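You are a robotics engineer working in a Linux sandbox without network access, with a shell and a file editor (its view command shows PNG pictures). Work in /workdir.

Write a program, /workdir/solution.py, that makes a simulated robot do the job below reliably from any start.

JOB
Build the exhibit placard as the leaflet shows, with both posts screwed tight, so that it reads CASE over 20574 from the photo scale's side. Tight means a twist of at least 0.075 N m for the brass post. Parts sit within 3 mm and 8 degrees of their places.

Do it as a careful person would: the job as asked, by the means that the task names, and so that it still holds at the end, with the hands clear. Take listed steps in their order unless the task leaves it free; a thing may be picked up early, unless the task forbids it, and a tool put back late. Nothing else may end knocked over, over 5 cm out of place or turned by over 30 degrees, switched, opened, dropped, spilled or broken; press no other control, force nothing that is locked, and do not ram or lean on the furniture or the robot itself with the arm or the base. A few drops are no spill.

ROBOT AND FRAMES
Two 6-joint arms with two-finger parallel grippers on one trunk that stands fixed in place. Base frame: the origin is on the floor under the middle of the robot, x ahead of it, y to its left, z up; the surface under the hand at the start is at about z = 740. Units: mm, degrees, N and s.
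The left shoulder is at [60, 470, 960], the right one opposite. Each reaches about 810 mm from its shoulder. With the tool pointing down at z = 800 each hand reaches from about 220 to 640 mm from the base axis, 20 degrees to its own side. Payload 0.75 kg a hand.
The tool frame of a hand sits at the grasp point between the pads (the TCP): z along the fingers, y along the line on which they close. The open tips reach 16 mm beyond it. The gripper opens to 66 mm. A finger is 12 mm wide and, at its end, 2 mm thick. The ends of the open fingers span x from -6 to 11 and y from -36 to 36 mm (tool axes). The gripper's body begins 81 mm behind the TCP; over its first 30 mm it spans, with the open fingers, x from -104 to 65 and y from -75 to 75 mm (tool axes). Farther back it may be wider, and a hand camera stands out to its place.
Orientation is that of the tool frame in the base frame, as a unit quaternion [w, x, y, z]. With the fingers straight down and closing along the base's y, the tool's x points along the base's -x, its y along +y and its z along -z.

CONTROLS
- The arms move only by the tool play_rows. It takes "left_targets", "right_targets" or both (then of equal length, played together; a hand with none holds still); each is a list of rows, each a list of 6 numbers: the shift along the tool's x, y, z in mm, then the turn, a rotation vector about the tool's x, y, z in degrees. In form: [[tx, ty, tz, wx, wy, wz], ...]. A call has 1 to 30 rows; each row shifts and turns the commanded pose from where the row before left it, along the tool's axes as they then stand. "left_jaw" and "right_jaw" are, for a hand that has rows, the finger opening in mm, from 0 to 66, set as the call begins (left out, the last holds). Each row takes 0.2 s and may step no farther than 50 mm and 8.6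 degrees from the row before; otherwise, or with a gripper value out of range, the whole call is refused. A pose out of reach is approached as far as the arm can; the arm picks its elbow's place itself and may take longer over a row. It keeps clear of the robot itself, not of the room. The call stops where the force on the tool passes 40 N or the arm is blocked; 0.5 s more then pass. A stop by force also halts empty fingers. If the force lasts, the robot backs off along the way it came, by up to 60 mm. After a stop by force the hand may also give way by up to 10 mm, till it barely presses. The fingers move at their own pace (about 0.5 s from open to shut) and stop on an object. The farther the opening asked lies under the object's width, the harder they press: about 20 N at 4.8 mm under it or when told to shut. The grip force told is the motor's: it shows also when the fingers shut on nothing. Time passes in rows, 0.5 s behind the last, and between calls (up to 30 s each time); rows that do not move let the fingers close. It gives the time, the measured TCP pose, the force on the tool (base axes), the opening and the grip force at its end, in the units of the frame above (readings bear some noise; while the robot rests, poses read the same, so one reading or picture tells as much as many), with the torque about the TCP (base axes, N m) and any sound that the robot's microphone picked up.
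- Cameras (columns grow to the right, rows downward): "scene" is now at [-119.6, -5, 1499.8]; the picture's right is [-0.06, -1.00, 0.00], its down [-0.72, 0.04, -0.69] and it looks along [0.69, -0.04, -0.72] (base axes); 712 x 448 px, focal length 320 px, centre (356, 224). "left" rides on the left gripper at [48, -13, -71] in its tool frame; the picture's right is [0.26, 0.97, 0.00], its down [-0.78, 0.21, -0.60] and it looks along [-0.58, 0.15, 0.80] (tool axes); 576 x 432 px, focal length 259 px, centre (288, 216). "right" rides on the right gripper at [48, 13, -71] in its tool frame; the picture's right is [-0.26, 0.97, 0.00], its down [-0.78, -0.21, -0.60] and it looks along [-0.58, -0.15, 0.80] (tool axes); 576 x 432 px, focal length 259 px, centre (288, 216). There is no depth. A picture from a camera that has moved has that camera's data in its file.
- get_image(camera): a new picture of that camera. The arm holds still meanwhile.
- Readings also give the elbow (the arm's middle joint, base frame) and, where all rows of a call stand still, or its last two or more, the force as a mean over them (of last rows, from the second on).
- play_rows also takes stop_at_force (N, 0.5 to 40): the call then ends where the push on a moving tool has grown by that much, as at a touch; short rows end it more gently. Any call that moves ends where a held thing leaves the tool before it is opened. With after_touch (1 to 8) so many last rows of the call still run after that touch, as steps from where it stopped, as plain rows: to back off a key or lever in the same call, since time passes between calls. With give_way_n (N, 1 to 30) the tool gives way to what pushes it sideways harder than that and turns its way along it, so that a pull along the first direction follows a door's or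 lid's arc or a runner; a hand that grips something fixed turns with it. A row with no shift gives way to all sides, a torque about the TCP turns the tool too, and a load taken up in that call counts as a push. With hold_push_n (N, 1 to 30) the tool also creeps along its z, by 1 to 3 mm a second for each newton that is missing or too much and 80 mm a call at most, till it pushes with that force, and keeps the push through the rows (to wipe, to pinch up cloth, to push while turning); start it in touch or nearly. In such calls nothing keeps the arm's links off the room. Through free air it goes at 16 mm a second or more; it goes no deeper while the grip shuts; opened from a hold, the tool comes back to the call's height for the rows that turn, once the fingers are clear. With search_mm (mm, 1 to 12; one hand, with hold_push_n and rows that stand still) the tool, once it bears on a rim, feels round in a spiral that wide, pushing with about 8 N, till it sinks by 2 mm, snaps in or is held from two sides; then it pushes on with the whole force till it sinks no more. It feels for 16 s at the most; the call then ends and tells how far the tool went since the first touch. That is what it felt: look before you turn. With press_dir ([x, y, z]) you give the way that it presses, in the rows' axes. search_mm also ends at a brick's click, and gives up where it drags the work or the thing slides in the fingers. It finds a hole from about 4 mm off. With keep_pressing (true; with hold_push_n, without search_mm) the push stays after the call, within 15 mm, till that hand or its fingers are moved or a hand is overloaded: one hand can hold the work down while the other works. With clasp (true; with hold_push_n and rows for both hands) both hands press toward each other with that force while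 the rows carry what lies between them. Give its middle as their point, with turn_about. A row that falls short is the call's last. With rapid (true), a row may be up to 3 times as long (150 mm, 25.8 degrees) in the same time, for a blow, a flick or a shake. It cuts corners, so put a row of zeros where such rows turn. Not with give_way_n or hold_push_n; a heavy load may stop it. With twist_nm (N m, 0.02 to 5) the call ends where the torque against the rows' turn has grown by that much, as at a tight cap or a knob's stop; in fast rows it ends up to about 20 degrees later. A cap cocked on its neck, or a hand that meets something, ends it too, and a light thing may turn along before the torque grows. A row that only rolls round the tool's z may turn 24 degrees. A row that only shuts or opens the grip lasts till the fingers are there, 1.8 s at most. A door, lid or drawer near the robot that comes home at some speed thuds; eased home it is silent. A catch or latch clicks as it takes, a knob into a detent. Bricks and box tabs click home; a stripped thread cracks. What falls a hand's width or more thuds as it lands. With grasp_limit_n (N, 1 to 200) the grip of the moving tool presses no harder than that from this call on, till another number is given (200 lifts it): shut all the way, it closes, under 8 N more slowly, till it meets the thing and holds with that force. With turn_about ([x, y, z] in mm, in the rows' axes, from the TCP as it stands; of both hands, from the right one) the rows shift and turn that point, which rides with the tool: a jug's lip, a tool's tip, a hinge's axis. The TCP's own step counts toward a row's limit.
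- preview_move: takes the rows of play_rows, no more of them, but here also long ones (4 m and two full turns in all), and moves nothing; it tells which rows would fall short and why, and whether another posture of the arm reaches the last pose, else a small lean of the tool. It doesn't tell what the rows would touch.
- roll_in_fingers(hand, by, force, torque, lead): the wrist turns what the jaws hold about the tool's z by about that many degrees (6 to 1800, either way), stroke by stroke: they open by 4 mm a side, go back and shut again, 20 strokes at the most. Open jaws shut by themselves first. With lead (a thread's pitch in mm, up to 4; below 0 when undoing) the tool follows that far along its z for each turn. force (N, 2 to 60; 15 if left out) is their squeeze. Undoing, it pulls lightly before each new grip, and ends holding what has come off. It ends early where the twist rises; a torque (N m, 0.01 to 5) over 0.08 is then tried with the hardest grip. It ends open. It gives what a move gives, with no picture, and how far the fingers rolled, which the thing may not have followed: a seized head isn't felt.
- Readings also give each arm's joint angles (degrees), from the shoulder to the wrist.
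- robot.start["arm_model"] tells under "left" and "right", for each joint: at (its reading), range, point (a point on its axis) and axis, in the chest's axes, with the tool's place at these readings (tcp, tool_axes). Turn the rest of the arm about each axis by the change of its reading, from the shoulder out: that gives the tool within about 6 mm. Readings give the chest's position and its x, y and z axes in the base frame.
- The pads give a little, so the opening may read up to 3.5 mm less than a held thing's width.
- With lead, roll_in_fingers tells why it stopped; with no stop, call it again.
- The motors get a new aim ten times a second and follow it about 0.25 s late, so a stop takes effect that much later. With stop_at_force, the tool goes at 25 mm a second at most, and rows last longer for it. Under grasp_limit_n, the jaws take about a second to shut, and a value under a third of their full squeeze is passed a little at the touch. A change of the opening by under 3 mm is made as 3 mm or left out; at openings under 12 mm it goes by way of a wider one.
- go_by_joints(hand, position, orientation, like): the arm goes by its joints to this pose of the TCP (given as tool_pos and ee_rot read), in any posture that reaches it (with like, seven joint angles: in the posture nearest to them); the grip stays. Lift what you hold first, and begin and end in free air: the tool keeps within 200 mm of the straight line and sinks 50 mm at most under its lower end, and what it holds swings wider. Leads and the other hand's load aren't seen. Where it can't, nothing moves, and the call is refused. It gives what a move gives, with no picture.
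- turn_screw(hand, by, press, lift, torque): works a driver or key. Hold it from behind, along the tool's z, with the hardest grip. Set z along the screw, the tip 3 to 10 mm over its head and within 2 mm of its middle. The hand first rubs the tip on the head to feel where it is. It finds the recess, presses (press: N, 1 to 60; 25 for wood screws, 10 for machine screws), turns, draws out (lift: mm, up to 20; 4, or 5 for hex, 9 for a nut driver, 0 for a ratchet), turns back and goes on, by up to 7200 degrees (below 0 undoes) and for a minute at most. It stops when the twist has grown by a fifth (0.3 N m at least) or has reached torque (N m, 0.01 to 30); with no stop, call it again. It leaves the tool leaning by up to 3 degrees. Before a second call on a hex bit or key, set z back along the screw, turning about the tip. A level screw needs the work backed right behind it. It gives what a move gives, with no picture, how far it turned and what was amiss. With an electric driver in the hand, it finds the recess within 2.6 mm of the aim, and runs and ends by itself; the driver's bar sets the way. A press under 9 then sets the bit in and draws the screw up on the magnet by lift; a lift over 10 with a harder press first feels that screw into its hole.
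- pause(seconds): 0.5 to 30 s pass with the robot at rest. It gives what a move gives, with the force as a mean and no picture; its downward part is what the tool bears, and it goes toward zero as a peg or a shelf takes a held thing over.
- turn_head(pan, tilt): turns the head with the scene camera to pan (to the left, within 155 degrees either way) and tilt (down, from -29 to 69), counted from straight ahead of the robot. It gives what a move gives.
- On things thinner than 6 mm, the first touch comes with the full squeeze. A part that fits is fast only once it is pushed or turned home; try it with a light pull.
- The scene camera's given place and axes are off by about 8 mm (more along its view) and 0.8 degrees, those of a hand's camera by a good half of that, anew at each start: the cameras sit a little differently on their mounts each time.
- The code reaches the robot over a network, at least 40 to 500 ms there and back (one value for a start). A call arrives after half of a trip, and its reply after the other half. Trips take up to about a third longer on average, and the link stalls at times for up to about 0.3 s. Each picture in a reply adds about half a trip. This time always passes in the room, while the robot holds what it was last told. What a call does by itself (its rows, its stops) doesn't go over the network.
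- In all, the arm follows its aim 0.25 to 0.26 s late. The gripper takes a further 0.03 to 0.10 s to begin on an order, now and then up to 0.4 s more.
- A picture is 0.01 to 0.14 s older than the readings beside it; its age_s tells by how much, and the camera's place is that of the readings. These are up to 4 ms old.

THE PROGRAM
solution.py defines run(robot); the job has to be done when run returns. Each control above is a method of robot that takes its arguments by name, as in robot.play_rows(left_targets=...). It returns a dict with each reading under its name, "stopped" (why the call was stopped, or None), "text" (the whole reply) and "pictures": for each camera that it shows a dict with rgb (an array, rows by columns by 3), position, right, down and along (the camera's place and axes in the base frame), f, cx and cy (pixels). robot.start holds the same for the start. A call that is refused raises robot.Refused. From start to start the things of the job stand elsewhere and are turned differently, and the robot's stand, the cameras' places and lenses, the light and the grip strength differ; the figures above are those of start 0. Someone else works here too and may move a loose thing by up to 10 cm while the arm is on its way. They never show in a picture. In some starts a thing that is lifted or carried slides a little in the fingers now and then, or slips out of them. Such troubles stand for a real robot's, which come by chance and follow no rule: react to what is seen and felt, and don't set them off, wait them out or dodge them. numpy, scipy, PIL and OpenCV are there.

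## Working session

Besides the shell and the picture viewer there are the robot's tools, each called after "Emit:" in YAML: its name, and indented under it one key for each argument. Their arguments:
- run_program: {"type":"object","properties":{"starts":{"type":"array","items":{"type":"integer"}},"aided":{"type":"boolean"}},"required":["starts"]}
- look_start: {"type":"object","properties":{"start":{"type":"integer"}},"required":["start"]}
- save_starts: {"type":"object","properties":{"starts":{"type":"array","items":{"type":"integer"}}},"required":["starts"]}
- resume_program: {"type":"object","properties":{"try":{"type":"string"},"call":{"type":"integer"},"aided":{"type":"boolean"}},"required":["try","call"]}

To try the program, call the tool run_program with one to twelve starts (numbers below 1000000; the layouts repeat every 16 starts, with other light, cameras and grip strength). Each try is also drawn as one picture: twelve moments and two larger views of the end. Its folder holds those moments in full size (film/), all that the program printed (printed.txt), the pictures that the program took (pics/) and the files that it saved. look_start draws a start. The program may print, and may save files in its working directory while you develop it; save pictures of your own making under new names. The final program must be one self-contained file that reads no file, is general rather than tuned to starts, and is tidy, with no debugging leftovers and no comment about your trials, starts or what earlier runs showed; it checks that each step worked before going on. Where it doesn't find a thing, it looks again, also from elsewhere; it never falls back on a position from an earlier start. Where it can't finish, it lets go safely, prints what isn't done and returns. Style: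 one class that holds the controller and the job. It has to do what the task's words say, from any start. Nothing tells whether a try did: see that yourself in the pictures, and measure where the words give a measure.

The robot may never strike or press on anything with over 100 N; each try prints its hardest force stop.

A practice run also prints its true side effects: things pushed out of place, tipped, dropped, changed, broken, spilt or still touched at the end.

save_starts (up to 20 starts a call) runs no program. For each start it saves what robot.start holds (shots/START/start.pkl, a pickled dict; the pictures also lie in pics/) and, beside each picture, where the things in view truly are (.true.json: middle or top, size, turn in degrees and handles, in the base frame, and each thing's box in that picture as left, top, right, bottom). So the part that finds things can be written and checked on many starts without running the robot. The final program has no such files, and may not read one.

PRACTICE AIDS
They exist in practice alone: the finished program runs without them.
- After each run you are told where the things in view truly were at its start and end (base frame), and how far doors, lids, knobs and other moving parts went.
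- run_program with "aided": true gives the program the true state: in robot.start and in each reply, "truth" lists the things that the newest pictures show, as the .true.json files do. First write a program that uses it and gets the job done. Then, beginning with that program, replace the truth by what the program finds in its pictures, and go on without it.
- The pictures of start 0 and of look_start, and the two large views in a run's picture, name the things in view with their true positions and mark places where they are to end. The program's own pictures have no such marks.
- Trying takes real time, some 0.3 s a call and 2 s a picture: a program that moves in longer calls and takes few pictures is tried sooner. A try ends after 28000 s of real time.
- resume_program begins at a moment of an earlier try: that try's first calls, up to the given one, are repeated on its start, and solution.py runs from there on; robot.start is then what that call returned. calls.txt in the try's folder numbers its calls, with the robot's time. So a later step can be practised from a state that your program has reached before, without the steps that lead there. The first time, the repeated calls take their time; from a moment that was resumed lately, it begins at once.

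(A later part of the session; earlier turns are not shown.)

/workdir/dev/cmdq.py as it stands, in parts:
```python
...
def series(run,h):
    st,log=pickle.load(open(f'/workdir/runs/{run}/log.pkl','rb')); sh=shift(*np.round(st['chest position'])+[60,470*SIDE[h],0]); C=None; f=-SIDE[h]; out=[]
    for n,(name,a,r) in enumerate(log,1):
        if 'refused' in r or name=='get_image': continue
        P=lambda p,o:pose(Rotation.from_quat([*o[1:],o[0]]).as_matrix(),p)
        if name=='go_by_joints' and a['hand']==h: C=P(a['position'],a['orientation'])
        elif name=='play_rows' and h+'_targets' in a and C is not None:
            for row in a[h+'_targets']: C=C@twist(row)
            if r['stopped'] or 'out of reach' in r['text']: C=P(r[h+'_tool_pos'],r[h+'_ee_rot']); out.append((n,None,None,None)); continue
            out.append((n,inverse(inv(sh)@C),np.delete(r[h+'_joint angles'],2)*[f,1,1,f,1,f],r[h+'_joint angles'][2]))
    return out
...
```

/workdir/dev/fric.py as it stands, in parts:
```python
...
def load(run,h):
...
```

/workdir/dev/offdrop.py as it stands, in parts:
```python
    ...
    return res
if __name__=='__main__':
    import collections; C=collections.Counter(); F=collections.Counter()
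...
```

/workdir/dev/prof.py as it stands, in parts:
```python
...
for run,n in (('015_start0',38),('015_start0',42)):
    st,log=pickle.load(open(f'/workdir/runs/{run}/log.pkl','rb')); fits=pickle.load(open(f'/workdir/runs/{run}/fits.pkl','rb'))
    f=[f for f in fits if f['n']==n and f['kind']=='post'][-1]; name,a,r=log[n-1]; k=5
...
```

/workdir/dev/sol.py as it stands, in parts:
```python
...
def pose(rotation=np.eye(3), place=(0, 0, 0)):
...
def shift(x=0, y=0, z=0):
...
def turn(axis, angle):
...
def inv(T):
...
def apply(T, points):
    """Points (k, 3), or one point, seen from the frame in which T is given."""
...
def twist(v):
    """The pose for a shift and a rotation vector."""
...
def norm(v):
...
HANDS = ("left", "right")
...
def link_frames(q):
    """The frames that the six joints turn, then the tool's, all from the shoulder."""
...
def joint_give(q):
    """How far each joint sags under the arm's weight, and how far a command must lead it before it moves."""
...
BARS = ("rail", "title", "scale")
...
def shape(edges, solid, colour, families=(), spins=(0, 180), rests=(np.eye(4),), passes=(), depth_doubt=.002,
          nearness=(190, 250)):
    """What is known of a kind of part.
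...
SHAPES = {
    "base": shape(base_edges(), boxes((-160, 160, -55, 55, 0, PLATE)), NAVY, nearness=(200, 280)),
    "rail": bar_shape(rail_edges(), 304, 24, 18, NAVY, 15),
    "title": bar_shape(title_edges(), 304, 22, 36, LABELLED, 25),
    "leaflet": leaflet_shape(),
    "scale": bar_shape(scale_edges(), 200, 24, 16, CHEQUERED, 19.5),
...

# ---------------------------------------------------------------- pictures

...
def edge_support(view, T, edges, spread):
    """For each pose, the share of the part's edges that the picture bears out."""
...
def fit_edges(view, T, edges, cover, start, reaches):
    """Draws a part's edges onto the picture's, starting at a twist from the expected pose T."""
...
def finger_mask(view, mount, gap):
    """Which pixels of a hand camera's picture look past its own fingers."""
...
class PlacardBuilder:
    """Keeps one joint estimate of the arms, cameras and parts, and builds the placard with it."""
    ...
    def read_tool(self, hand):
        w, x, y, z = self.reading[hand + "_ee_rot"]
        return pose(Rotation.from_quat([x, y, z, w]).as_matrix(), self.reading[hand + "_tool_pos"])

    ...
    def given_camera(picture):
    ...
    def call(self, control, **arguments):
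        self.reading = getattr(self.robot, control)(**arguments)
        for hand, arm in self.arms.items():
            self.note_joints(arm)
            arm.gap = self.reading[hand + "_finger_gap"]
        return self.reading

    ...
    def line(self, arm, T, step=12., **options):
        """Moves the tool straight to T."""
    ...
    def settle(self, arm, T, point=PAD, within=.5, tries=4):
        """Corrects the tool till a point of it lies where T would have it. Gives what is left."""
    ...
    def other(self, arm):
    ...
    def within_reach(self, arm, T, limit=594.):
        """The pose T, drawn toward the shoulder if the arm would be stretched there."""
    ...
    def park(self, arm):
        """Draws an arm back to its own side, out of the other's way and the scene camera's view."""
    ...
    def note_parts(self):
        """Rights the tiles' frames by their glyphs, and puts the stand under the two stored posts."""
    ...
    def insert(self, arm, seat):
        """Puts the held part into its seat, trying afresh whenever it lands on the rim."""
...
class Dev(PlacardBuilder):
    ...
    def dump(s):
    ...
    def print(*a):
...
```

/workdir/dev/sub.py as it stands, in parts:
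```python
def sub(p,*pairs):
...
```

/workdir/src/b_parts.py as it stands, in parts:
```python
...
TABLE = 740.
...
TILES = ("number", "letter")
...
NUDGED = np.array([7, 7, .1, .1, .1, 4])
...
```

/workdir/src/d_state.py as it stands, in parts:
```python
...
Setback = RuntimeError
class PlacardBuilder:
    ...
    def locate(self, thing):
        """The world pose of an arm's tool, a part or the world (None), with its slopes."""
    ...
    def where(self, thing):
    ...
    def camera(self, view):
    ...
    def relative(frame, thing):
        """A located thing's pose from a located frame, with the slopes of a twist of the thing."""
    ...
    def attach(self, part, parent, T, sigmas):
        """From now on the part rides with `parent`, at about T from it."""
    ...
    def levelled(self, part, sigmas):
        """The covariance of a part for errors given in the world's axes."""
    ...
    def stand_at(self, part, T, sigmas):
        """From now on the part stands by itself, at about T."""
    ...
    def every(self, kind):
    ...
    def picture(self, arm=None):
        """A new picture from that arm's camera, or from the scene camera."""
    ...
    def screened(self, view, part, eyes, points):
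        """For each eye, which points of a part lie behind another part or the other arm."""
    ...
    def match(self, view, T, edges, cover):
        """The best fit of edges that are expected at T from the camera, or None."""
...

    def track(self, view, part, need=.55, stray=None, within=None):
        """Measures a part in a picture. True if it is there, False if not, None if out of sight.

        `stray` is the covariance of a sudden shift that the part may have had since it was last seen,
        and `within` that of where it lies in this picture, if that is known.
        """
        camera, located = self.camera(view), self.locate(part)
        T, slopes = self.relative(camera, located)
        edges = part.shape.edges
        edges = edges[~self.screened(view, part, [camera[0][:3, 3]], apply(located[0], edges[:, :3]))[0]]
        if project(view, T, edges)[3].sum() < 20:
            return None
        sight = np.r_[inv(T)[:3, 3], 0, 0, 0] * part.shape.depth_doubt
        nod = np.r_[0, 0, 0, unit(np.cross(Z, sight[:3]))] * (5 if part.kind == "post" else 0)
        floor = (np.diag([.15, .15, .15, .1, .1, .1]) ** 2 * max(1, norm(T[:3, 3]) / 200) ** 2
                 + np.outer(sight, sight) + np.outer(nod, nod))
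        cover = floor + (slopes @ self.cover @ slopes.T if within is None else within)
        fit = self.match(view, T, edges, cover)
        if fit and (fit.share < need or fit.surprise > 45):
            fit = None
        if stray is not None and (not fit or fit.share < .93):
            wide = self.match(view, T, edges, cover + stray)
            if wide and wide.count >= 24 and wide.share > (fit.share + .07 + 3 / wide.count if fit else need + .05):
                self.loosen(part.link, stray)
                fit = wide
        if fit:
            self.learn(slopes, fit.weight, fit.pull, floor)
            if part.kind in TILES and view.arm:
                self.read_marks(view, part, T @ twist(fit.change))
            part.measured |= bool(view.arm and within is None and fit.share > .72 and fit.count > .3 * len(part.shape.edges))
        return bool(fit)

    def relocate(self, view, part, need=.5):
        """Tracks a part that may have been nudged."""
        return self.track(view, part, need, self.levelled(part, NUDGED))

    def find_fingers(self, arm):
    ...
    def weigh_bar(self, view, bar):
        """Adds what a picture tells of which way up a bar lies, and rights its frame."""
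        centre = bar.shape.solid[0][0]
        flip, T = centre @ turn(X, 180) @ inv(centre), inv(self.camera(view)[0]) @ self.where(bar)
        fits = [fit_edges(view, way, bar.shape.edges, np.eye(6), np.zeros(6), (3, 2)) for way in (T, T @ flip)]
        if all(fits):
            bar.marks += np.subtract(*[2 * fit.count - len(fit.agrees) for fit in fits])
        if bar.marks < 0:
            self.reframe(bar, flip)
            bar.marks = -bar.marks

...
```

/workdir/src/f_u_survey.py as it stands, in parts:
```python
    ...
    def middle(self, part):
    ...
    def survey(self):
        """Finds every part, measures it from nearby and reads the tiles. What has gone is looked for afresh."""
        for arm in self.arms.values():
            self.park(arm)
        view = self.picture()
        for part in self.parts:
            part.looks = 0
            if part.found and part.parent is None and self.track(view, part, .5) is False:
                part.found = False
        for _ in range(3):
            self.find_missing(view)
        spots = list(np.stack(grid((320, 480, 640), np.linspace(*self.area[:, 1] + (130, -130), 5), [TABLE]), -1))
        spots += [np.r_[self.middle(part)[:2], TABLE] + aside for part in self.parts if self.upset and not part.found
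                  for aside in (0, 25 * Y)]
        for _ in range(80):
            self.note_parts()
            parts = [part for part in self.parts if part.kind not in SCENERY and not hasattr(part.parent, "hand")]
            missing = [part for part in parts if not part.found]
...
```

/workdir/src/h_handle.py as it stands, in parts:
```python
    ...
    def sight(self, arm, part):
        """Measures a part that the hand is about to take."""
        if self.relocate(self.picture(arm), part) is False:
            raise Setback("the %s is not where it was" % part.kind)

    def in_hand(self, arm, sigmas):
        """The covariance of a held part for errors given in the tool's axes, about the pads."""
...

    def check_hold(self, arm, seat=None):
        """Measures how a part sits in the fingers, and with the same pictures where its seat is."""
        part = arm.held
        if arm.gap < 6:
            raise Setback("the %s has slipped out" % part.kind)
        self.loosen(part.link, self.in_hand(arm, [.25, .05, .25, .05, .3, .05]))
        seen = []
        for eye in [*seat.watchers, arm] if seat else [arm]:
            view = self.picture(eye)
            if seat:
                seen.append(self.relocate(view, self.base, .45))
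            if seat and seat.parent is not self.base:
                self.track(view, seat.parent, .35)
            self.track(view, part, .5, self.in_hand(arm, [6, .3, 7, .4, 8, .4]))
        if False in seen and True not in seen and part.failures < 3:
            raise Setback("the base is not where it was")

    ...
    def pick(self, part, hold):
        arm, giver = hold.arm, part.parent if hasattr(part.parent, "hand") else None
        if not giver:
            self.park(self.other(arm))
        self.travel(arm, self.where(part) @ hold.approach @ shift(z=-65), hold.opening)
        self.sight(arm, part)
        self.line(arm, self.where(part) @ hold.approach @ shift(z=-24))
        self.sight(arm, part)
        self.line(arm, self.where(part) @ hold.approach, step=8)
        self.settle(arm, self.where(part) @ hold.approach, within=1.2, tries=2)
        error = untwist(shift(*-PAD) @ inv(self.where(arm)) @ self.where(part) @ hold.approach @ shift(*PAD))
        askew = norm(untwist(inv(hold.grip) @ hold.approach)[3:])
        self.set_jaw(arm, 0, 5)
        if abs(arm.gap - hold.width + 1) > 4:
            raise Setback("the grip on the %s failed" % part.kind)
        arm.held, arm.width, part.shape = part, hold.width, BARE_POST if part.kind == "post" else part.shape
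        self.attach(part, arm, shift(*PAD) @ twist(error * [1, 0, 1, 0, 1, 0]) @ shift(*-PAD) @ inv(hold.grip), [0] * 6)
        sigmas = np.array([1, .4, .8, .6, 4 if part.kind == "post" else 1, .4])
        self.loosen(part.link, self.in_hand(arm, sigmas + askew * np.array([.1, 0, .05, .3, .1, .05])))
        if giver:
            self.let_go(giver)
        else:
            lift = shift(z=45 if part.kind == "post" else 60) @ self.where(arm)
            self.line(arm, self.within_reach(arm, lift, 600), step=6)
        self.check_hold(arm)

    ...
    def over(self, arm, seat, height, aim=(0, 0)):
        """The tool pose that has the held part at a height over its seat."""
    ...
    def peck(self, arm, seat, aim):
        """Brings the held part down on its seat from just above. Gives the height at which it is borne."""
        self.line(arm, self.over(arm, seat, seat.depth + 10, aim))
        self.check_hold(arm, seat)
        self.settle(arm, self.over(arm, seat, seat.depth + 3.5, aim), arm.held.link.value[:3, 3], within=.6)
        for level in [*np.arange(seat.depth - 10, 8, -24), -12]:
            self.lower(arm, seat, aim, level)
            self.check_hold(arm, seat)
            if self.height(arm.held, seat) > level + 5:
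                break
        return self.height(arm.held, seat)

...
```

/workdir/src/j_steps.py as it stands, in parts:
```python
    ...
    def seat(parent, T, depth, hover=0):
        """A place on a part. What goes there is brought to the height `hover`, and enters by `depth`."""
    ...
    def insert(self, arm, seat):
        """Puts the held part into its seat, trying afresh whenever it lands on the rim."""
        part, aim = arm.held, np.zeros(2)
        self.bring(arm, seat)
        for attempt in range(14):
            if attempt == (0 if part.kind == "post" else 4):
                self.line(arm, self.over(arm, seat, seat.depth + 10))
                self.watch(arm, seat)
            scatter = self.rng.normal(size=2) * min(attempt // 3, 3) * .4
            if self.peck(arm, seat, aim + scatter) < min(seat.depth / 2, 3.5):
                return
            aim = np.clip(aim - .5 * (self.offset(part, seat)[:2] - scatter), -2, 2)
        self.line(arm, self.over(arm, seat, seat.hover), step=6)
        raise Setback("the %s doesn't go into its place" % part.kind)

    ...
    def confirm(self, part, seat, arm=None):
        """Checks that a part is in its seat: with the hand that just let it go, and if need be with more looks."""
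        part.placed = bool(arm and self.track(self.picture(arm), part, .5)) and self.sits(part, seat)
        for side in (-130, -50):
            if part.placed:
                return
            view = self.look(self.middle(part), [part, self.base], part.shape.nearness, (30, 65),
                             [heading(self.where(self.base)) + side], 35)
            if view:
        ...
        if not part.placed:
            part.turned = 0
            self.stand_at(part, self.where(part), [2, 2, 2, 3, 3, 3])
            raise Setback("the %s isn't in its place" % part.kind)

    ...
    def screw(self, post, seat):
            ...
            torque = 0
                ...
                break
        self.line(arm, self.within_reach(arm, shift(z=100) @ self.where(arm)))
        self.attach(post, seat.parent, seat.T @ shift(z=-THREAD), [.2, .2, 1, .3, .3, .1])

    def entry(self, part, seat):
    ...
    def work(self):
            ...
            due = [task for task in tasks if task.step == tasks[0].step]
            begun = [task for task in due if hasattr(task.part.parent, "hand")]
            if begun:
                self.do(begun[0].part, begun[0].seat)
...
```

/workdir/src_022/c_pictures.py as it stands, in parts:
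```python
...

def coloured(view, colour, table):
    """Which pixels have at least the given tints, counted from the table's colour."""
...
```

```bash
cd /workdir && cat > /tmp/rad3.py <<'E'
import sys; sys.path.insert(0,'/workdir/dev')
from cmdq import *
import glob,os
for run in sorted(glob.glob('/workdir/runs/023_*')):
  run=os.path.basename(run)
  if run.endswith('44'): continue
  for h in HANDS:
    W=lambda q:norm(link_frames(q)[4][:3,3])
    S=series(run,h); o=[]; since=0
    for n,c,q,j3 in S:
        if c is None: since=0; continue
        since+=1; o.append((since,q[2],W(q-joint_give(q)[0])-W(c)))
    o=np.array(o)
    f=lambda m:'%5.1f'%np.median(o[m,2]) if m.sum()>4 else '    -'
    print(run[-2:],h[0],'by q3',*[f((o[:,1]>a)&(o[:,1]<=b)) for a,b in ((0,45),(45,60),(60,80),(80,100),(100,160))],'  by calls since stop',*[f((o[:,0]>a)&(o[:,0]<=b)) for a,b in ((0,30),(30,80),(80,160),(160,300),(300,900))])
E
python3 /tmp/rad3.py
```

```text
32 l by q3   0.6   0.3   0.1   2.4   0.8   by calls since stop   0.3  -0.1   0.8   0.8     -
32 r by q3  -1.9  -0.8  -0.9  -0.2   0.5   by calls since stop   0.7  -0.6  -0.9  -1.3     -
33 l by q3   0.3   0.4   0.1  -0.4   0.7   by calls since stop   0.5   0.2   0.3   0.3  -0.1
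33 r by q3  -0.4  -0.3  -1.2     -   1.5   by calls since stop  -0.1  -1.1     -     -     -
34 l by q3  -1.6  -1.1  -1.1   0.2   0.7   by calls since stop   0.1  -0.1  -1.3  -1.2     -
34 r by q3  -0.2   0.7   0.5     -   1.8   by calls since stop   0.6   0.4   0.7     -     -
35 l by q3     -  -1.3   0.0  -1.0   0.2   by calls since stop   1.0  -0.4  -1.6     -     -
35 r by q3   1.1   1.1   0.1  -0.5   2.0   by calls since stop   0.8  -0.5   0.6   1.6   0.9
36 l by q3   0.0   0.5  -0.1   0.1   1.1   by calls since stop   1.4   0.1  -0.4   0.4  -0.0
36 r by q3  -0.7   0.5   0.1  -0.3   1.1   by calls since stop   0.9  -0.5  -0.2  -0.9     -
37 l by q3   0.5   0.1   0.8   0.4   1.0   by calls since stop   1.1   0.5  -0.0   0.2   1.1
37 r by q3     -  -0.2  -1.0  -2.5   1.0   by calls since stop   0.6  -0.7  -1.3     -     -
38 l by q3     -   0.7   1.1   0.4   1.7   by calls since stop   0.8   0.4   1.6   2.4     -
38 r by q3  -1.5  -0.6  -0.3  -1.1   0.6   by calls since stop   0.7  -0.1  -0.4  -1.3     -
42 l by q3   3.4   2.7   0.9   0.2   1.1   by calls since stop   0.6   1.3   1.5   2.8   3.1
42 r by q3  -1.5   0.2  -0.1   0.9   1.5   by calls since stop   0.7  -0.3  -1.8  -1.8     -
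45 l by q3  -0.3   0.6   0.6   0.8   1.1   by calls since stop   0.7   0.4   0.4   1.7     -
45 r by q3  -0.6  -0.3  -0.3   1.1   0.5   by calls since stop   0.7  -0.6  -0.3   0.3     -
46 l by q3   0.2   0.3   1.3   0.8   1.3   by calls since stop   0.3   0.3   1.0     -     -
46 r by q3     -   0.0   0.2   0.5   1.0   by calls since stop   1.0   0.1   0.1   0.3     -
47 l by q3  -0.3   0.8   0.2   0.7   1.5   by calls since stop   0.7  -0.4   0.3   0.3     -
47 r by q3   0.6   0.6   0.5   1.2   1.3   by calls since stop   0.3   0.6   0.9   1.2   2.0
```

```bash
cd /workdir && cat > dev/slide.py <<'E'
# offline check of the lengthwise scan on logged pictures
import sys,pickle,glob,os; sys.path.insert(0,'/workdir/dev')
from sol import *
def views(run):
    st,log=pickle.load(open(f'/workdir/runs/{run}/log.pkl','rb')); fits=pickle.load(open(f'/workdir/runs/{run}/fits.pkl','rb'))
    seen=set()
    for f in fits:
        if f['kind'] not in BARS+('base',) or (f['n'],f['kind']) in seen: continue
        seen.add((f['n'],f['kind']))
        name,a,r=log[f['n']-1]; cam=a['camera']; p=r['pictures'][cam]
        v=Record(arm=cam!='scene',image=np.asarray(p['rgb'],np.float32),f=p['f'],maps={},centre=np.array([p['cx'],p['cy']])-.5,blur=1.1 if cam!='scene' else .7)
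        v.free=np.pad(np.ones(np.array(v.image.shape[:2])-8,bool),4)
        if v.arm:
            k=f['n']-1
            while cam+'_tool_pos' not in log[k][2]: k-=1
            rr=log[k][2]; w,x,y,z=rr[cam+'_ee_rot']; tool=pose(Rotation.from_quat([x,y,z,w]).as_matrix(),rr[cam+'_tool_pos'])
            v.free&=finger_mask(v,inv(tool)@PlacardBuilder.given_camera(p),rr[cam+'_finger_gap']); v.gap=rr[cam+'_finger_gap']
        yield f,v,cam
def score(f): return 2*f.count-len(f.agrees) if f else -999
COV=np.diag([3,1,1,1,.5,.5])**2
def scan(v,T,edges):
    shifts=np.arange(-112,113,2.)
    s=edge_support(v,T@shift(shifts),edges[abs(edges[:,3])<.5],6 if v.arm else 3)
    peaks=np.flatnonzero((s>=np.roll(s,1))&(s>np.roll(s,-1))&(abs(shifts)>9))
    peaks=peaks[np.argsort(-s[peaks])][:4]
    fits=[(fit_edges(v,T@shift(shifts[k]),edges,COV,np.zeros(6),(4,3,2,2)),shifts[k]) for k in peaks]
    return max(fits,key=lambda f:score(f[0]),default=(None,0))
if __name__=='__main__':
  rng=np.random.default_rng(0); out=[]
  for run in sys.argv[1:]:
    for f,v,cam in views(run):
        if f['kind']=='base' and rng.random()>.15: continue
        E=SHAPES[f['kind']].edges; T=f['T']
        own=fit_edges(v,T,E,COV,np.zeros(6),(4,3,2,2))
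        if not own: continue
        alt,d=scan(v,T,E)
        d0=rng.choice([-1,1])*({'rail':48*rng.integers(1,3),'base':48*rng.integers(1,3),'scale':20*rng.integers(1,5)}.get(f['kind']) or rng.uniform(20,100))
        wrong=fit_edges(v,T@shift(d0),E,COV,np.zeros(6),(4,3,2,2))
        back,d1=scan(v,T@shift(d0)@twist(wrong.change),E) if wrong else (None,0)
        out.append((run,f['n'],f['kind'],cam,getattr(v,'gap',0),f['share'],own.share,score(own),score(alt)-score(own),alt.share if alt else 0,d,wrong.share if wrong else 0,score(back)-score(wrong),back.share if back else 0,d0+d1))
  pickle.dump(out,open('/tmp/slide_%s.pkl'%sys.argv[1],'wb'))
E
cat dev/build.py | head -20; (python3 dev/slide.py 023_start32 023_start33 023_start35 023_start37 023_start38 & python3 dev/slide.py 023_start42 023_start45 023_start46 023_start47 023_start34; wait) 2>&1 | tail -5
cat > /tmp/sl2.py <<'E'
import pickle,glob,numpy as np
o=sum((pickle.load(open(f,'rb')) for f in glob.glob('/tmp/slide_*.pkl')),[])
for kind in('base','rail','title','scale'):
  for cam in('scene','open','held'):
    r=[x for x in o if x[2]==kind and ('scene' if x[3]=='scene' else 'open' if x[4]>30 else 'held')==cam]
    if not r: continue
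    a=np.array([x[5:] for x in r],float); P=lambda v,p:np.percentile(v,p).round(2)
    acc=a[:,6]>.5
    print(kind,cam,len(r),'share',P(a[:,0],[0,10,50]),'false gain',P(a[:,3],[50,95,100]),'| aliased accepted',acc.sum(),'share',P(a[acc,6],[50,90,100]) if acc.any() else '','gain',P(a[acc,7],[0,10,25,50]) if acc.any() else '','back ok',(abs(a[acc,9])<8).sum())
print([x for x in o if x[8]>4][:12])
E
python3 /tmp/sl2.py | cut -c1-1800
```

```text
import sys,glob
files=sorted(glob.glob('/workdir/src/*.py'))
src=''.join(open(f).read() for f in files)
if len(sys.argv)>1:
    src+='\n'+open('/workdir/dev/devlib.py').read()+'\n'
    for f in sys.argv[1:]: src+=open(f).read()
open('/workdir/solution.py','w').write(src)
open('/workdir/dev/sol.py','w').write(src)
base scene 2 share [0.98 0.98 0.98] false gain [-306. -288. -286.] | aliased accepted 2 share [0.71 0.72 0.72] gain [278.  282.6 289.5 301. ] back ok 2
base open 61 share [0.63 0.72 0.85] false gain [-91. -26.  32.] | aliased accepted 28 share [0.59 0.72 0.81] gain [ 44.   83.1 104.  169. ] back ok 28
base held 118 share [0.51 0.72 0.86] false gain [-29.    19.15  59.  ] | aliased accepted 39 share [0.57 0.67 0.7 ] gain [-21.    9.6  17.   37. ] back ok 35
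rail scene 11 share [0.74 0.93 0.97] false gain [-146. -112. -110.] | aliased accepted 11 share [0.68 0.77 0.79] gain [106. 116. 131. 170.] back ok 11
rail open 74 share [0.71 0.79 0.92] false gain [-77.   -22.95  -9.  ] | aliased accepted 48 share [0.7  0.86 0.9 ] gain [ 14.   71.   82.5 104. ] back ok 48
rail held 215 share [0.35 0.51 0.74] false gain [-11.   27.9  53. ] | aliased accepted 92 share [0.64 0.79 0.85] gain [-26.   21.6  64.   80. ] back ok 87
title scene 11 share [0.82 0.91 0.98] false gain [-118.  -84.  -80.] | aliased accepted 11 share [0.76 0.85 0.85] gain [ 92. 108. 120. 156.] back ok 11
title open 84 share [0.49 0.72 0.93] false gain [-57.5  -18.45   8.  ] | aliased accepted 79 share [0.74 0.89 0.93] gain [-117.   -8.   33.   55.] back ok 69
title held 86 share [0.52 0.7  0.9 ] false gain [-17.5    7.25  24.  ] | aliased accepted 66 share [0.67 0.84 0.9 ] gain [-61.    -5.5   17.75  29.  ] back ok 43
scale scene 12 share [0.85 0.89 0.97] false gain [-52.  -32.8 -24. ] | aliased accepted 12 share [0.72 0.82 0.88] gain [ 60.   76.4 101.  131. ] back ok 12
scale open 66 share [0.76 0.93 0.99] false gain [-27.   -11.75   8.  ] | aliased accepted 66 share [0.84 0.97 0.99] gain [15.   27.   48.75 74.5 ] back ok 65
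scale held 76 share [0.9  0.95 0.98] false gain [-15.    2.5   6. ] | aliased accepted 76 share [0.89 0.96 0.99] gain [ 1.   14.   28.75 49.  ] back ok 71
[('023_start32', 650, 'rail', 'left', 10.8, np.float64(0.7768595041322314), np.float64(0.27380952380952384), np.int64(-38), np.int64(19), np.float64(0.2682926829268293), np.float64(-86.0), np.float64(0.3939393939393939), np.int64(-6), np.float64(0.21739130434782608), np.float64(-130.0)), ('023_start32', 667, 'rail', 'left', 10.8, np.float64(0.6395348837209303), np.float64(0.46206896551724136), np.int64(-11), np.int64(16), np.float64(0.5172413793103449), np.float64(-48.0), np.float64(0.425531914893617), np.int64(14), np.float64(0.5), np.float64(0.0)), ('023_start32', 719, 'rail', 'right', 10.8, np.float64(0.5769230769230769), np.float64(0.3983739837398374), np.int64(-25), np.int64(9), np.float64(0.4166666666666667), np.float64(-96.0), np.float64(0.4166666666666667), np.int64(15), np.float64(0.48717948717948717), np.float64(-174.0)), ('023_start32', 722, 'rail', 'right', 10.8, np.float64(0.4230769230769231), np.float64(0.23026315789473684), np.int64(-82), np.int64(48), np.float64(0.3229166666666667), np.float64(-96.0), np.float64(0.1927710843373494), np.int64(50), np.float64(0.2903225806451613), np.float64(-48.0)), ('023_start32', 732, 'rail', 'right', 10.8, np.float64(0.5), np.float64(0.22972972972972974), np.int64(-80), np.int64(44), np.float64(0.3), np.float64(-96.0), np.float64(0.3), np.int64(32), np.float64(0.4375), np.float64(-196.0)), ('023_start32', 768, 'rail', 'right', 10.8, np.float64(0.4166666666666667), np.float64(0.25471698113207547), np.int64(-52), np.int64(26), np.float64(0.21739130434782608), np.float64(82.0), np.float64(0.19753086419753085), np.int64(21), np.float64(0.16666666666666666), np.float64(90.0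)), ('023_start32', 800, 'title', 'right', 21.7, np.float64(0.9606299212598425), np.float64(0.9368421052631579), np.int64(83), np.int64(16), np.float64(0.
```

```bash
cd /workdir && cat > /tmp/sl3.py <<'E'
import sys; sys.path.insert(0,'/workdir/dev')
from slide import *
import time
def sc(v,T,E): return score(fit_edges(v,T,E,COV,np.zeros(6),(4,3,2)))
def gain(v,T,E):
    xs=np.arange(-112,113,4); s=np.array([sc(v,T@shift(x),E) for x in xs]); near=abs(xs)<12
    return s[~near].max()-s[near].max()
rng=np.random.default_rng(0); out=[]; t0=time.time()
for run in sys.argv[1:]:
    notes=open(f'/workdir/runs/{run}/notes.txt').read().split('\n'); picks=[int(l.split()[0]) for l in notes if '>> pick' in l and any(b in l for b in BARS)]
    for f,v,cam in views(run):
        if f['kind']=='base' or getattr(v,'gap',0)<30 or not any(0<f['n']-p<9 for p in picks): continue
        E=SHAPES[f['kind']].edges; T=f['T']; g0=gain(v,T,E)
        d0=rng.choice([-1,1])*({'rail':48*rng.integers(1,3),'scale':20*rng.integers(1,5)}.get(f['kind']) or rng.uniform(20,100))
        wrong=fit_edges(v,T@shift(d0),E,COV,np.zeros(6),(4,3,2,2))
        out.append((f['kind'],g0,gain(v,T@shift(d0)@twist(wrong.change),E) if wrong and wrong.share>.5 else np.nan,d0))
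for k in BARS: print(k,'false',sorted(o[1] for o in out if o[0]==k)[-5:],'true',[(int(a),int(b)) for a,b in sorted((o[2],o[3]) for o in out if o[0]==k and o[2]==o[2])[:8]],sum(o[0]==k for o in out))
print((time.time()-t0)/len(out)/2)
E
(python3 /tmp/sl3.py 023_start32 023_start33 023_start35 023_start37 023_start38 & python3 /tmp/sl3.py 023_start42 023_start45 023_start46 023_start47 023_start34; wait) 2>&1 | sed 's/np.int64//g'
```

```text
rail false [(-78), (-77), (-73), (-72), (-70)] true [(79, -48), (84, 48), (90, 48), (97, 96), (111, 96), (142, 96), (146, -96), (174, -96)] 10
title false [(-2), (-2), (2), (3), (5)] true [(22, -29), (24, -62), (30, 46), (31, 30), (33, -47), (34, -35), (37, 24), (50, -56)] 14
scale false [(-26), (-24), (-24), (-23), (-20)] true [(20, 20), (23, 20), (48, 40), (59, -40), (84, -60), (96, 60), (107, -80), (109, -80)] 10
0.24633343780741973
rail false [(-82), (-76), (-76), (-75), (-69)] true [(85, -48), (85, 48), (139, -96), (155, 96), (156, 96), (158, 96), (170, 96), (185, -96)] 10
title false [(-4), (-3), (-3), (1), (5)] true [(17, 83), (22, 22), (31, 34), (32, -24), (32, 30), (34, -47), (37, -29), (50, -62)] 12
scale false [(-25), (-24), (-22), (-22), (-22)] true [(26, -20), (27, 20), (34, 20), (44, -40), (58, -40), (84, -60), (97, -80), (106, -80)] 12
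0.25390760688220754
```

```bash
cd /workdir && python3 - <<'E'
import pickle,glob,numpy as np
for run in sorted(glob.glob('runs/02[0-3]_*')):
    try: st,log=pickle.load(open(run+'/log.pkl','rb'))
    except Exception: continue
    for n,(name,a,r) in enumerate(log,1):
        s=r.get('stopped')
        if s and 'twist' not in str(s) and 'torque' not in str(s) and not run.endswith('44'):
            h='left' if 'left_targets' in a else 'right'
            print(run[5:],n,str(s)[:110],r[h+'_tool_pos'],len(a.get(h+'_targets',[])))
E
grep -n -B6 "slipped" runs/023_start37/notes.txt | cut -c1-150 | head -12; grep -A22 "slipped" runs/023_start37/notes.txt | grep -v "track s" | cut -c1-170
```

```text
020_start0 530 stopped in row 7 (left hand): the arm was blocked (hand on something outside); the commanded pose is now the m [510.4, 106.8, 834.7] 19
020_start0 534 stopped in row 4 (left hand): the arm was blocked (hand on the other arm); the commanded pose is now the measu [510.7, 110.0, 834.4] 7
020_start0 538 stopped in row 7 (left hand): the arm was blocked (hand on something outside); the commanded pose is now the m [511.5, 109.3, 834.9] 21
020_start0 546 stopped in row 15 (left hand): the arm was blocked (hand on something outside); the commanded pose is now the  [511.2, 110.4, 834.6] 21
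020_start0 554 stopped in row 14 (left hand): the arm was blocked (hand on something outside); the commanded pose is now the  [511.3, 109.7, 834.5] 21
020_start0 562 stopped in row 16 (left hand): the arm was blocked (hand on something outside); the commanded pose is now the  [511.0, 110.4, 834.2] 21
020_start0 570 stopped in row 15 (left hand): the arm was blocked (hand on something outside); the commanded pose is now the  [512.6, 108.1, 835.0] 21
020_start0 578 stopped in row 16 (left hand): the arm was blocked (hand on something outside); the commanded pose is now the  [508.1, 110.2, 835.8] 21
020_start0 586 stopped in row 7 (left hand): the arm was blocked (hand on something outside); the commanded pose is now the m [508.3, 110.6, 834.2] 21
020_start0 594 stopped in row 13 (left hand): the arm was blocked (hand on something outside); the commanded pose is now the  [507.7, 110.9, 834.4] 21
020_start0 602 stopped in row 14 (left hand): the arm was blocked (hand on something outside); the commanded pose is now the  [508.5, 110.4, 834.6] 21
020_start0 606 stopped in row 4 (left hand): the arm was blocked (hand on something outside); the commanded pose is now the m [508.3, 110.4, 835.3] 7
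020_start0 610 stopped in row 22 (left hand): the arm was blocked (hand on something outside); the commanded pose is now the  [508.9, 110.3, 834.0] 22
020_start0 618 stopped in row 11 (left hand): the arm was blocked (hand on something outside); the commanded pose is now the  [508.4, 109.9, 834.0] 21
020_start0 622 stopped in row 4 (left hand): the arm was blocked (hand on the other arm); the commanded pose is now the measu [509.6, 108.4, 834.1] 7
020_start0 626 stopped in row 21 (left hand): the arm was blocked (hand on the other arm); the commanded pose is now the meas [506.3, 109.5, 833.1] 21
021_start2 803 stopped in row 18 (left hand): the held thing left the tool; the commanded pose is now the measured one [344.9, 49.8, 809.8] 20
021_start2 850 stopped in row 5 (right hand): the held thing left the tool; the commanded pose is now the measured one [575.9, -258.9, 894.5] 17
022_start22 899 stopped in row 15 (left hand): the held thing left the tool; the commanded pose is now the measured one [319.7, 18.7, 819.3] 18
023_start37 783 stopped in row 6 (right hand): the held thing left the tool; the commanded pose is now the measured one [315.6, -242.7, 795.9] 12
467-775 >> put ('scale', 4) t=1536
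468-775 PLAN scale 4 right w 24 pad [ 0.  0. 20.] lean -7 off 0 take 0.1 give 1.8 
469-775 >> pick ('scale', 4) t=1536
470-778    track r scale 4 True  1.00 n200 s1 [-0.7 -0.2 -0.9 -0.   0.1  0. ]
471-780    track r scale 4 True  1.00 n200 s0 [-0.1  0.3 -0.1  0.  -0.  -0. ]
472-783    <play_rows> stopped in row 6 (right hand): the held thing left the tool; the commanded pose is now the measured one
473:783 PRINT Setback: the scale has slipped out.
783 PRINT Setback: the scale has slipped out.
783 >> recover t=1556
783 >> survey t=1556
786 ADOPT s scale 4 True [ 319. -246.  740.] -93 0  [0.83 0.7 ] share 0.96
788    track r scale 4 True  1.00 n259 s0 [ 0.1 -0.3 -0.7 -0.4 -0.4  0.1]
788 ADOPT r scale 4 True [ 318. -246.  740.] -94 0  [0.85 0.64 0.76] share 1.00
791    track r scale 4 True  0.89 n227 s0 [ 2.   1.3 -0.3 -0.   0.1  0.1]
794    track r scale 4 True  0.99 n268 s2 [-1.9 -2.3 -0.3 -0.2  0.1 -0. ]
797    track r scale 4 True  0.78 n212 s0 [0.  0.4 0.1 0.  0.1 0.1] 0.78 n212 s0 [ 0.   0.4  0.1 -0.   0.1  0.2]
797 TILES [(8, 'S', '0.92'), (9, 'A', '1.72'), (10, 'C', '1.80'), (11, 'E', '1.15'), (12, '5', '1.64'), (13, '2', '1.75'), (14, '0', '1.37'), (15, '7', '1.62'), (16, '4',
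797 >> put ('scale', 4) t=1596
797 PLAN scale 4 right w 24 pad [ 0.  0. 20.] lean -7 off 0 take 0.1 give 1.8 
797 >> pick ('scale', 4) t=1596
800    track r scale 4 True  1.00 n200 s0 [-0.2 -0.1 -0.2 -0.  -0.  -0. ]
802    track r scale 4 True  1.00 n200 s0 [ 0.  -0.2  0.1 -0.   0.1  0. ]
807    track r scale 4 True  1.00 n177 s1 [-0.  -0.3  0.2 -0.2  0.1 -0.2]
809    track r base 0 True  0.81 n42 s0 [ 0.3  0.3  0.3  0.  -0.1  0. ] 0.84 n43 s0 [ 2.6 -0.2  0.8  0.1  0.1  0. ]
809    track r scale 4 True  0.96 n168 s0 [ 0.  -0.1 -0.  -0.1 -0.   0. ]
811    track r base 0 True  0.72 n31 s1 [-0.7  0.   0.6  0.   0.2  0. ] 0.72 n31 s0 [-3.   0.1  0.   0.   0.   0.1]
```

```bash
cd /workdir && cat dev/offdrop.py; cat dev/offplan.py | head -60
```

```text
# python3 dev/offdrop.py mode n... : at each part's turn, tries planning from a fallen (drop) or shifted (move) pose
import sys,copy; sys.path.insert(0,'/workdir/dev')
from offplan import *
mode=sys.argv[1]
def one(n):
    b=setup(n); rng=np.random.default_rng(n+1000*len(mode)); res=[]; real=Off.do
    def do(part,seat):
        T0,shape0=b.where(part),part.shape; goal=b.where(seat.parent)@seat.T
        if rng.random()<(1 if part.kind not in TILES else .45) and not(mode=='move' and part.kind=='post'):
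            part.shape=BARE_POST if part.kind=='post' else shape0
            for _ in range(300):
                if mode=='move': T=shift(*unit(rng.normal(size=2))*rng.uniform(50,100))@T0
                else:
                    u=rng.uniform(0,1); p=T0[:2,3]*u+goal[:2,3]*(1-u)+rng.normal(size=2)*25; R=part.shape.rests; R=R[1:] if part.kind=='post' else R[[1,3,4,4,4,5,5,5]] if part.kind in TILES else R
                    T=shift(*p,TABLE)@turn(Z,rng.uniform(0,360) if part.kind not in BARS else heading(T0)+rng.normal()*15)@R[rng.integers(len(R))]
                    if (abs(apply(inv(b.where(b.base)),(T@part.shape.solid[0][0])[:3,3])[:2])<(150,48)).all() and part.kind not in BARS: T=shift(z=PLATE+2)@T
                if clearance((T@part.shape.solid[0])[None],part.shape.solid[1],joined([b.part_solids([part]),b.stand,b.kits]))[0]>(10 if mode=='move' else 1) and T[0,3]>220: break
            else: T=None
            if T is not None:
                b.attach(part,None,T,[1]*6); b.txt=''; c=b.middle(part); o=b.on_base(part); states=[(p.parent,p.link.value) for p in b.parts]
                try: b.fetch(part,b.entry(part,seat)); ok=b.txt if b.worst>9 or b.txt.count(':')>4 else None
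                except Setback as e: ok='FAIL '+b.txt
                res.append((part.kind,ok and '%s %d at %s on base %s tilt %.0f head %.0f: %s'%(part.kind,n,c.round(),o.round(),tilt(T),heading(T),ok)))
                for a in b.arms.values(): a.held=None
                b.attach(part,None,T0,[1]*6); b.txt=''; b.worst=0
            part.shape=shape0
        real(b,part,seat)
    b.do=do
    try: b.work()
    except Setback as e: res.append(('x','%d work fails %s'%(n,e)))
    return res
if __name__=='__main__':
    import collections; C=collections.Counter(); F=collections.Counter()
    for res in Pool(2).imap(one,list(map(int,sys.argv[2:])) or range(16)):
        for k,t in res:
            C[k]+=1; F[k]+=bool(t and 'FAIL' in t)
            if t: print(t[:210],flush=True)
    print({k:'%d/%d'%(F[k],C[k]) for k in C})
# runs work() without the robot: python3 dev/offplan.py [n ...]; n>=16 reshuffles layout n%16
import sys,pickle,time,os; os.environ['OMP_NUM_THREADS']=os.environ['OPENBLAS_NUM_THREADS']='1'; sys.path.insert(0,'/workdir/dev')
from sol import *
from lay import things
from multiprocessing import Pool
class Fake:
    Refused=Exception
    def __init__(s,st): s.start=st
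class Off(Dev):
    out=None
    def plan(s,part,seat,*a,**k):
        h=PlacardBuilder.plan(s,part,seat,*a,**k); lean=np.degrees(np.arctan2(h.grip[2,0],-h.grip[2,2]))
        s.txt+=('!' if 'avoid' in k else '?' if k else '')+'%s:%s%d%+.0f/%.0f'%(part.kind[0],h.arm.hand[0].upper(),h.width,lean,norm(untwist(inv(h.grip)@h.approach)[3:]))
        s.txt+='(%.1f,%.1f) '%(h.take,h.give) if h.station is None else '(%.1f)'%h.take+('^' if h.aloft else '>')+('%.0f'%tilt(h.station) if tilt(h.station)>5 else '')
        s.worst=max(s.worst,h.take+(h.give if h.station is None else 0)+9*bool(k)); return h
    def pick(s,part,h):
        for a in s.arms.values(): a.held=None
        s.attach(part,h.arm,inv(h.grip),[1]*6); h.arm.gap=h.arm.width=h.width; h.arm.held=part
    def travel(s,arm,T,*a,**k): arm.q=s.joints_for(arm,T)
    def check_hold(s,*a): pass
    def check_row(s,*a): pass
    def set_down(s,arm,T): s.attach(arm.held,None,T,[1]*6); arm.held=None
    def do(s,part,seat):
        arm=s.fetch(part,s.entry(part,seat)); arm.held=None; s.attach(part,seat.parent,seat.T@shift(z=-4*(part.kind=='post')),[1]*6); part.placed=True; part.twist=1
        if part.kind=='post': s.plan_stroke(part,seat)
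        s.out.append(s.txt if s.worst>5.5 or s.verbose else part.kind[0]+'>' if '>' in s.txt or '^' in s.txt else ''); s.txt=''; s.worst=0
def setup(n):
    b=Off(Fake(pickle.load(open(f'/workdir/shots/{n%16}/start.pkl','rb')))); b.from_truth(things(n%16)); rng=np.random.default_rng(n); b.out=[]; b.txt=''; b.worst=0; b.verbose=False
    y0=b.where(b.base)[1,3]; b.kits=moved(shift(y=y0),KITS); b.area=WORK_AREA+[0,y0]
    if n>=16:
        dx,dy=rng.uniform(-20,20),rng.uniform(-100,85)-y0; b.kits=moved(shift(y=dy),b.kits)
        for p in b.parts: p.link.value=shift(dx,dy)@p.link.value
        pool=[(t['centre'][0],t['centre'][1]-[u for u in things(m) if u['name']=='placard base'][0]['centre'][1]) for m in range(16) for t in things(m) if t['name'].endswith('r tile')]
        tiles=[p for p in b.parts if p.kind in TILES]
        for t in tiles: t.found=False
        for t in tiles:
            while True:
                x,y=pool[rng.integers(len(pool))]+rng.normal(size=2)*15; T=shift(x,y+y0+dy,TABLE)@turn(Z,rng.uniform(0,360))
                if clearance((T@t.shape.solid[0])[None],t.shape.solid[1],b.part_solids())[0]>14: break
            t.found=True; t.link.value=T
    for k in TILES:
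        for t,i in zip(b.every(k),rng.permutation(len(TEXT[k]))): t.marks=np.zeros((len(TEXT[k]),4)); t.marks[i,0]=1
    b.note_parts(); return b
def one(n):
    b=setup(n); t0=time.process_time()
    try: b.work()
    except Setback as e: b.out.append(b.txt+' FAIL '+str(e))
    return '%d %s cpu %.0f'%(n,' '.join(filter(None,b.out)),time.process_time()-t0)
if __name__=='__main__':
    for r in Pool(os.cpu_count()).imap(one,list(map(int,sys.argv[1:])) or range(16)): print(r,flush=True)
```

```bash
cd /workdir && cp -r src src_023 && cat > /tmp/p1.py <<'E'
import sys; sys.path.insert(0,'/workdir/dev')
from sub import *
sub('src/d_state.py',
('''    def track(self, view, part, need=.55, stray=None, within=None):
        """Measures a part in a picture. True if it is there, False if not, None if out of sight.

        `stray` is the covariance of a sudden shift that the part may have had since it was last seen,
''','''    def open_edges(self, view, part, T):
        """Those edges of a part at T that nothing hides from a camera."""
        edges = part.shape.edges
        return edges[~self.screened(view, part, [self.camera(view)[0][:3, 3]], apply(T, edges[:, :3]))[0]]

    def track(self, view, part, need=.55, strays=(), within=None):
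        """Measures a part in a picture. True if it is there, False if not, None if out of sight.

        `strays` are covariances of sudden shifts that the part may have had since it was last seen,
'''),
('''        camera, located = self.camera(view), self.locate(part)
        T, slopes = self.relative(camera, located)
        edges = part.shape.edges
        edges = edges[~self.screened(view, part, [camera[0][:3, 3]], apply(located[0], edges[:, :3]))[0]]
''','''        T, slopes = self.relative(self.camera(view), self.locate(part))
        edges = self.open_edges(view, part, self.where(part))
'''),
('''        if stray is not None and (not fit or fit.share < .93):
            wide = self.match(view, T, edges, cover + stray)
            if wide and wide.count >= 24 and wide.share > (fit.share + .07 + 3 / wide.count if fit else need + .05):
''','''        for stray in strays:
            wide = (not fit or fit.share < .9) and self.match(view, T, edges, cover + stray)
            if wide and wide.count >= 34 and wide.share > (fit.share + .07 + 3 / wide.count if fit else need + .15):
'''),
('''        return self.track(view, part, need, self.levelled(part, NUDGED))
''','''        return self.track(view, part, need, [self.levelled(part, NUDGED)])

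    def has_slid(self, view, part):
        """Whether a long part fits a picture better farther along its length, where its sides and slots look alike."""
        if part.kind not in BARS and part is not self.base:
            return False
        back, shifts = inv(self.camera(view)[0]), np.arange(-112, 113, 4)
        leeway = np.diag([3, 1, 1, 1, .5, .5]) ** 2
        scores = np.array([fit_score(view, back @ T, self.open_edges(view, part, T), leeway)
                           for T in self.where(part) @ shift(shifts)])
        return scores[abs(shifts) > 10].max() > max(scores[abs(shifts) < 10].max(), 0) + 12
'''),
('''        fits = [fit_edges(view, way, bar.shape.edges, np.eye(6), np.zeros(6), (3, 2)) for way in (T, T @ flip)]
        if all(fits):
            bar.marks += np.subtract(*[2 * fit.count - len(fit.agrees) for fit in fits])
''','''        bar.marks += np.subtract(*[fit_score(view, way, bar.shape.edges, np.eye(6)) for way in (T, T @ flip)])
'''))
sub('src/c_pictures.py',
('''def coloured(''','''def fit_score(view, T, edges, cover):
    """How many more of a part's edge points a picture bears out than not, near the pose T."""
    fit = fit_edges(view, T, edges, cover, np.zeros(6), (4, 3, 2))
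    return 2 * fit.count - len(fit.agrees) if fit else 0


def coloured('''))
sub('src/f_u_survey.py',
('''            if part.found and part.parent is None and self.track(view, part, .5) is False:
                part.found = False
''','''            if part.found and part.parent is None:
                part.found = self.track(view, part, .5) is not False and not self.has_slid(view, part)
'''))
sub('src/h_handle.py',
('''        if self.relocate(self.picture(arm), part) is False:
            raise Setback("the %s is not where it was" % part.kind)
''','''        view, was = self.picture(arm), self.middle(part)
        gone = self.relocate(view, part) is False or norm(self.middle(part) - was) > 25
        if gone or not part.parent and part.failures < 4 and self.has_slid(view, part):
            part.found = part.parent is not None
            raise Setback("the %s is not where it was" % part.kind)
'''),
('''            self.track(view, part, .5, self.in_hand(arm, [6, .3, 7, .4, 8, .4]))
''','''            self.track(view, part, .5, [self.in_hand(arm, [6, .3, 7, .4, swing, .4]) for swing in swings])
'''),
('''        seen = []
        for eye''','''        seen, swings = [], (8, 35) if part.kind in TILES and not seat else (8,)
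        for eye'''),
('''        self.settle(arm, self.over(arm, seat, seat.depth + 3.5, aim), arm.held.link.value[:3, 3], within=.6)
''','''        if self.settle(arm, self.over(arm, seat, seat.depth + 3.5, aim), arm.held.link.value[:3, 3], within=.6) > 9:
            raise Setback("the %s is caught on something" % arm.held.kind)
'''))
sub('src/j_steps.py',
('''        self.park(self.other(arm))
        if arm.held.kind in BARS:
''','''        self.park(self.other(arm))
        arm.synced = False
        if arm.held.kind in BARS:
'''),
('for attempt in range(14):','for attempt in range(11):'),
('''            part.turned = 0
            self.stand_at(part, self.where(part), [2, 2, 2, 3, 3, 3])
''','''            part.turned, part.astray = 0, part.kind in TILES
            self.stand_at(part, self.where(part), [2, 2, 2, 3, 3, 3])
'''),
('''            begun = [task for task in due if hasattr(task.part.parent, "hand")]
''','''            # After a setback a part gets one more try from the hand; then it is set down and taken afresh.
            begun = [task for task in due if hasattr(task.part.parent, "hand") and task.part.failures % 2]
'''),
('''                self.line(arm, self.within_reach(arm, shift(z=100) @ self.where(arm)))
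            elif''','''                self.line(arm, self.within_reach(arm, shift(z=100) @ self.where(arm)))
                self.check_hold(arm)
            elif'''))
E
python3 /tmp/p1.py; grep -n "sync" src/*.py
```

```text
src/d_state.py:21:                hand=hand, shoulder=shoulder, command=tool, synced=False, held=None,
src/e_motion.py:24:                arm.command, arm.way, arm.synced = self.read_tool(arm.hand), np.zeros(6), False
src/e_motion.py:29:    def sync(self, arm):
src/e_motion.py:31:        if arm.synced:
src/e_motion.py:40:        arm.synced, arm.trim = not self.reading["stopped"], arm.trim * arm.synced
src/e_motion.py:41:        arm.command = T if arm.synced else self.read_tool(arm.hand)
src/f_travel.py:41:        self.sync(arm)
src/j_steps.py:12:        arm.synced = False
```

```bash
cd /workdir && cat > /tmp/p2.py <<'E'
import sys; sys.path.insert(0,'/workdir/dev')
from sub import *
sub('src/d_state.py',
('need=.55, strays=(), within=None','need=.55, stray=None, within=None'),
('`strays` are covariances of sudden shifts that','`stray` is the covariance of a sudden shift that'),
('''        for stray in strays:
            wide = (not fit or fit.share < .9) and self.match(view, T, edges, cover + stray)
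''','''        if stray is not None and (not fit or fit.share < .9):
            wide = self.match(view, T, edges, cover + stray)
'''),
('[self.levelled(part, NUDGED)])','self.levelled(part, NUDGED))'))
sub('src/h_handle.py',
('[self.in_hand(arm, [6, .3, 7, .4, swing, .4]) for swing in swings])','self.in_hand(arm, [6, .3, 7, .4, swing, .4]))'),
('seen, swings = [], (8, 35) if part.kind in TILES and not seat else (8,)','seen = []'),
('def check_hold(self, arm, seat=None):','def check_hold(self, arm, seat=None, swing=8):'))
sub('src/j_steps.py',('''@ self.where(arm)))
                self.check_hold(arm)
''','''@ self.where(arm)))
                self.check_hold(arm, swing=35)
'''))
sub('src/e_motion.py',('not self.reading["stopped"], arm.trim * arm.synced','not self.reading["stopped"], np.zeros(6)'))
sub('dev/offdrop.py',('u=rng.uniform(0,1); p=','u=min(1,rng.uniform(.3,1.5)); p='))
sub('dev/offplan.py',("    b.note_parts(); return b","    L=b.every('leaflet')[0]; L.found=True; b.attach(L,None,shift(695,b.where(b.base)[1,3],TABLE)@turn(Z,-90),[1]*6)\n    b.note_parts(); return b"))
E
python3 /tmp/p2.py; python3 dev/build.py dev/e12.py; grep -h "ADOPT s leaflet" runs/023_*/notes.txt | grep True | cut -c1-60 | head -12; time python3 dev/offdrop.py move 2>&1 | grep -E "FAIL|^\{|fails|Error" | cut -c1-150
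```

```text
22 ADOPT s leaflet 3 True [702. -45. 740.] -88 0  [0.8] shar
22 ADOPT s leaflet 3 True [680. 111. 740.] -93 0  [0.84] sha
22 ADOPT s leaflet 3 True [715.  71. 740.] -91 0  [0.77] sha
22 ADOPT s leaflet 3 True [713. -81. 740.] -92 0  [0.73] sha
22 ADOPT s leaflet 3 True [713.  32. 740.] -93 0  [0.83] sha
22 ADOPT s leaflet 3 True [694. -18. 740.] -82 0  [0.75] sha
22 ADOPT s leaflet 3 True [690.  -6. 740.] -87 0  [0.79] sha
22 ADOPT s leaflet 3 True [687. 121. 740.] -88 0  [0.81] sha
22 ADOPT s leaflet 3 True [688. -33. 740.] -101 0  [0.74] sh
22 ADOPT s leaflet 3 True [697.  -3. 740.] -91 0  [0.83] sha
22 ADOPT s leaflet 3 True [ 698. -156.  740.] -90 0  [0.78] 
22 ADOPT s leaflet 3 True [637. -91. 740.] -92 0  [0.84] sha
title 5 at [644.  65. 758.] on base [-17. 190.   0.] tilt 0 head -100: FAIL 
{'number': '0/41', 'rail': '0/16', 'letter': '0/25', 'title': '1/16', 'scale': '0/16'}
real	2m21.360s
user	4m18.382s
sys	0m0.858s
```

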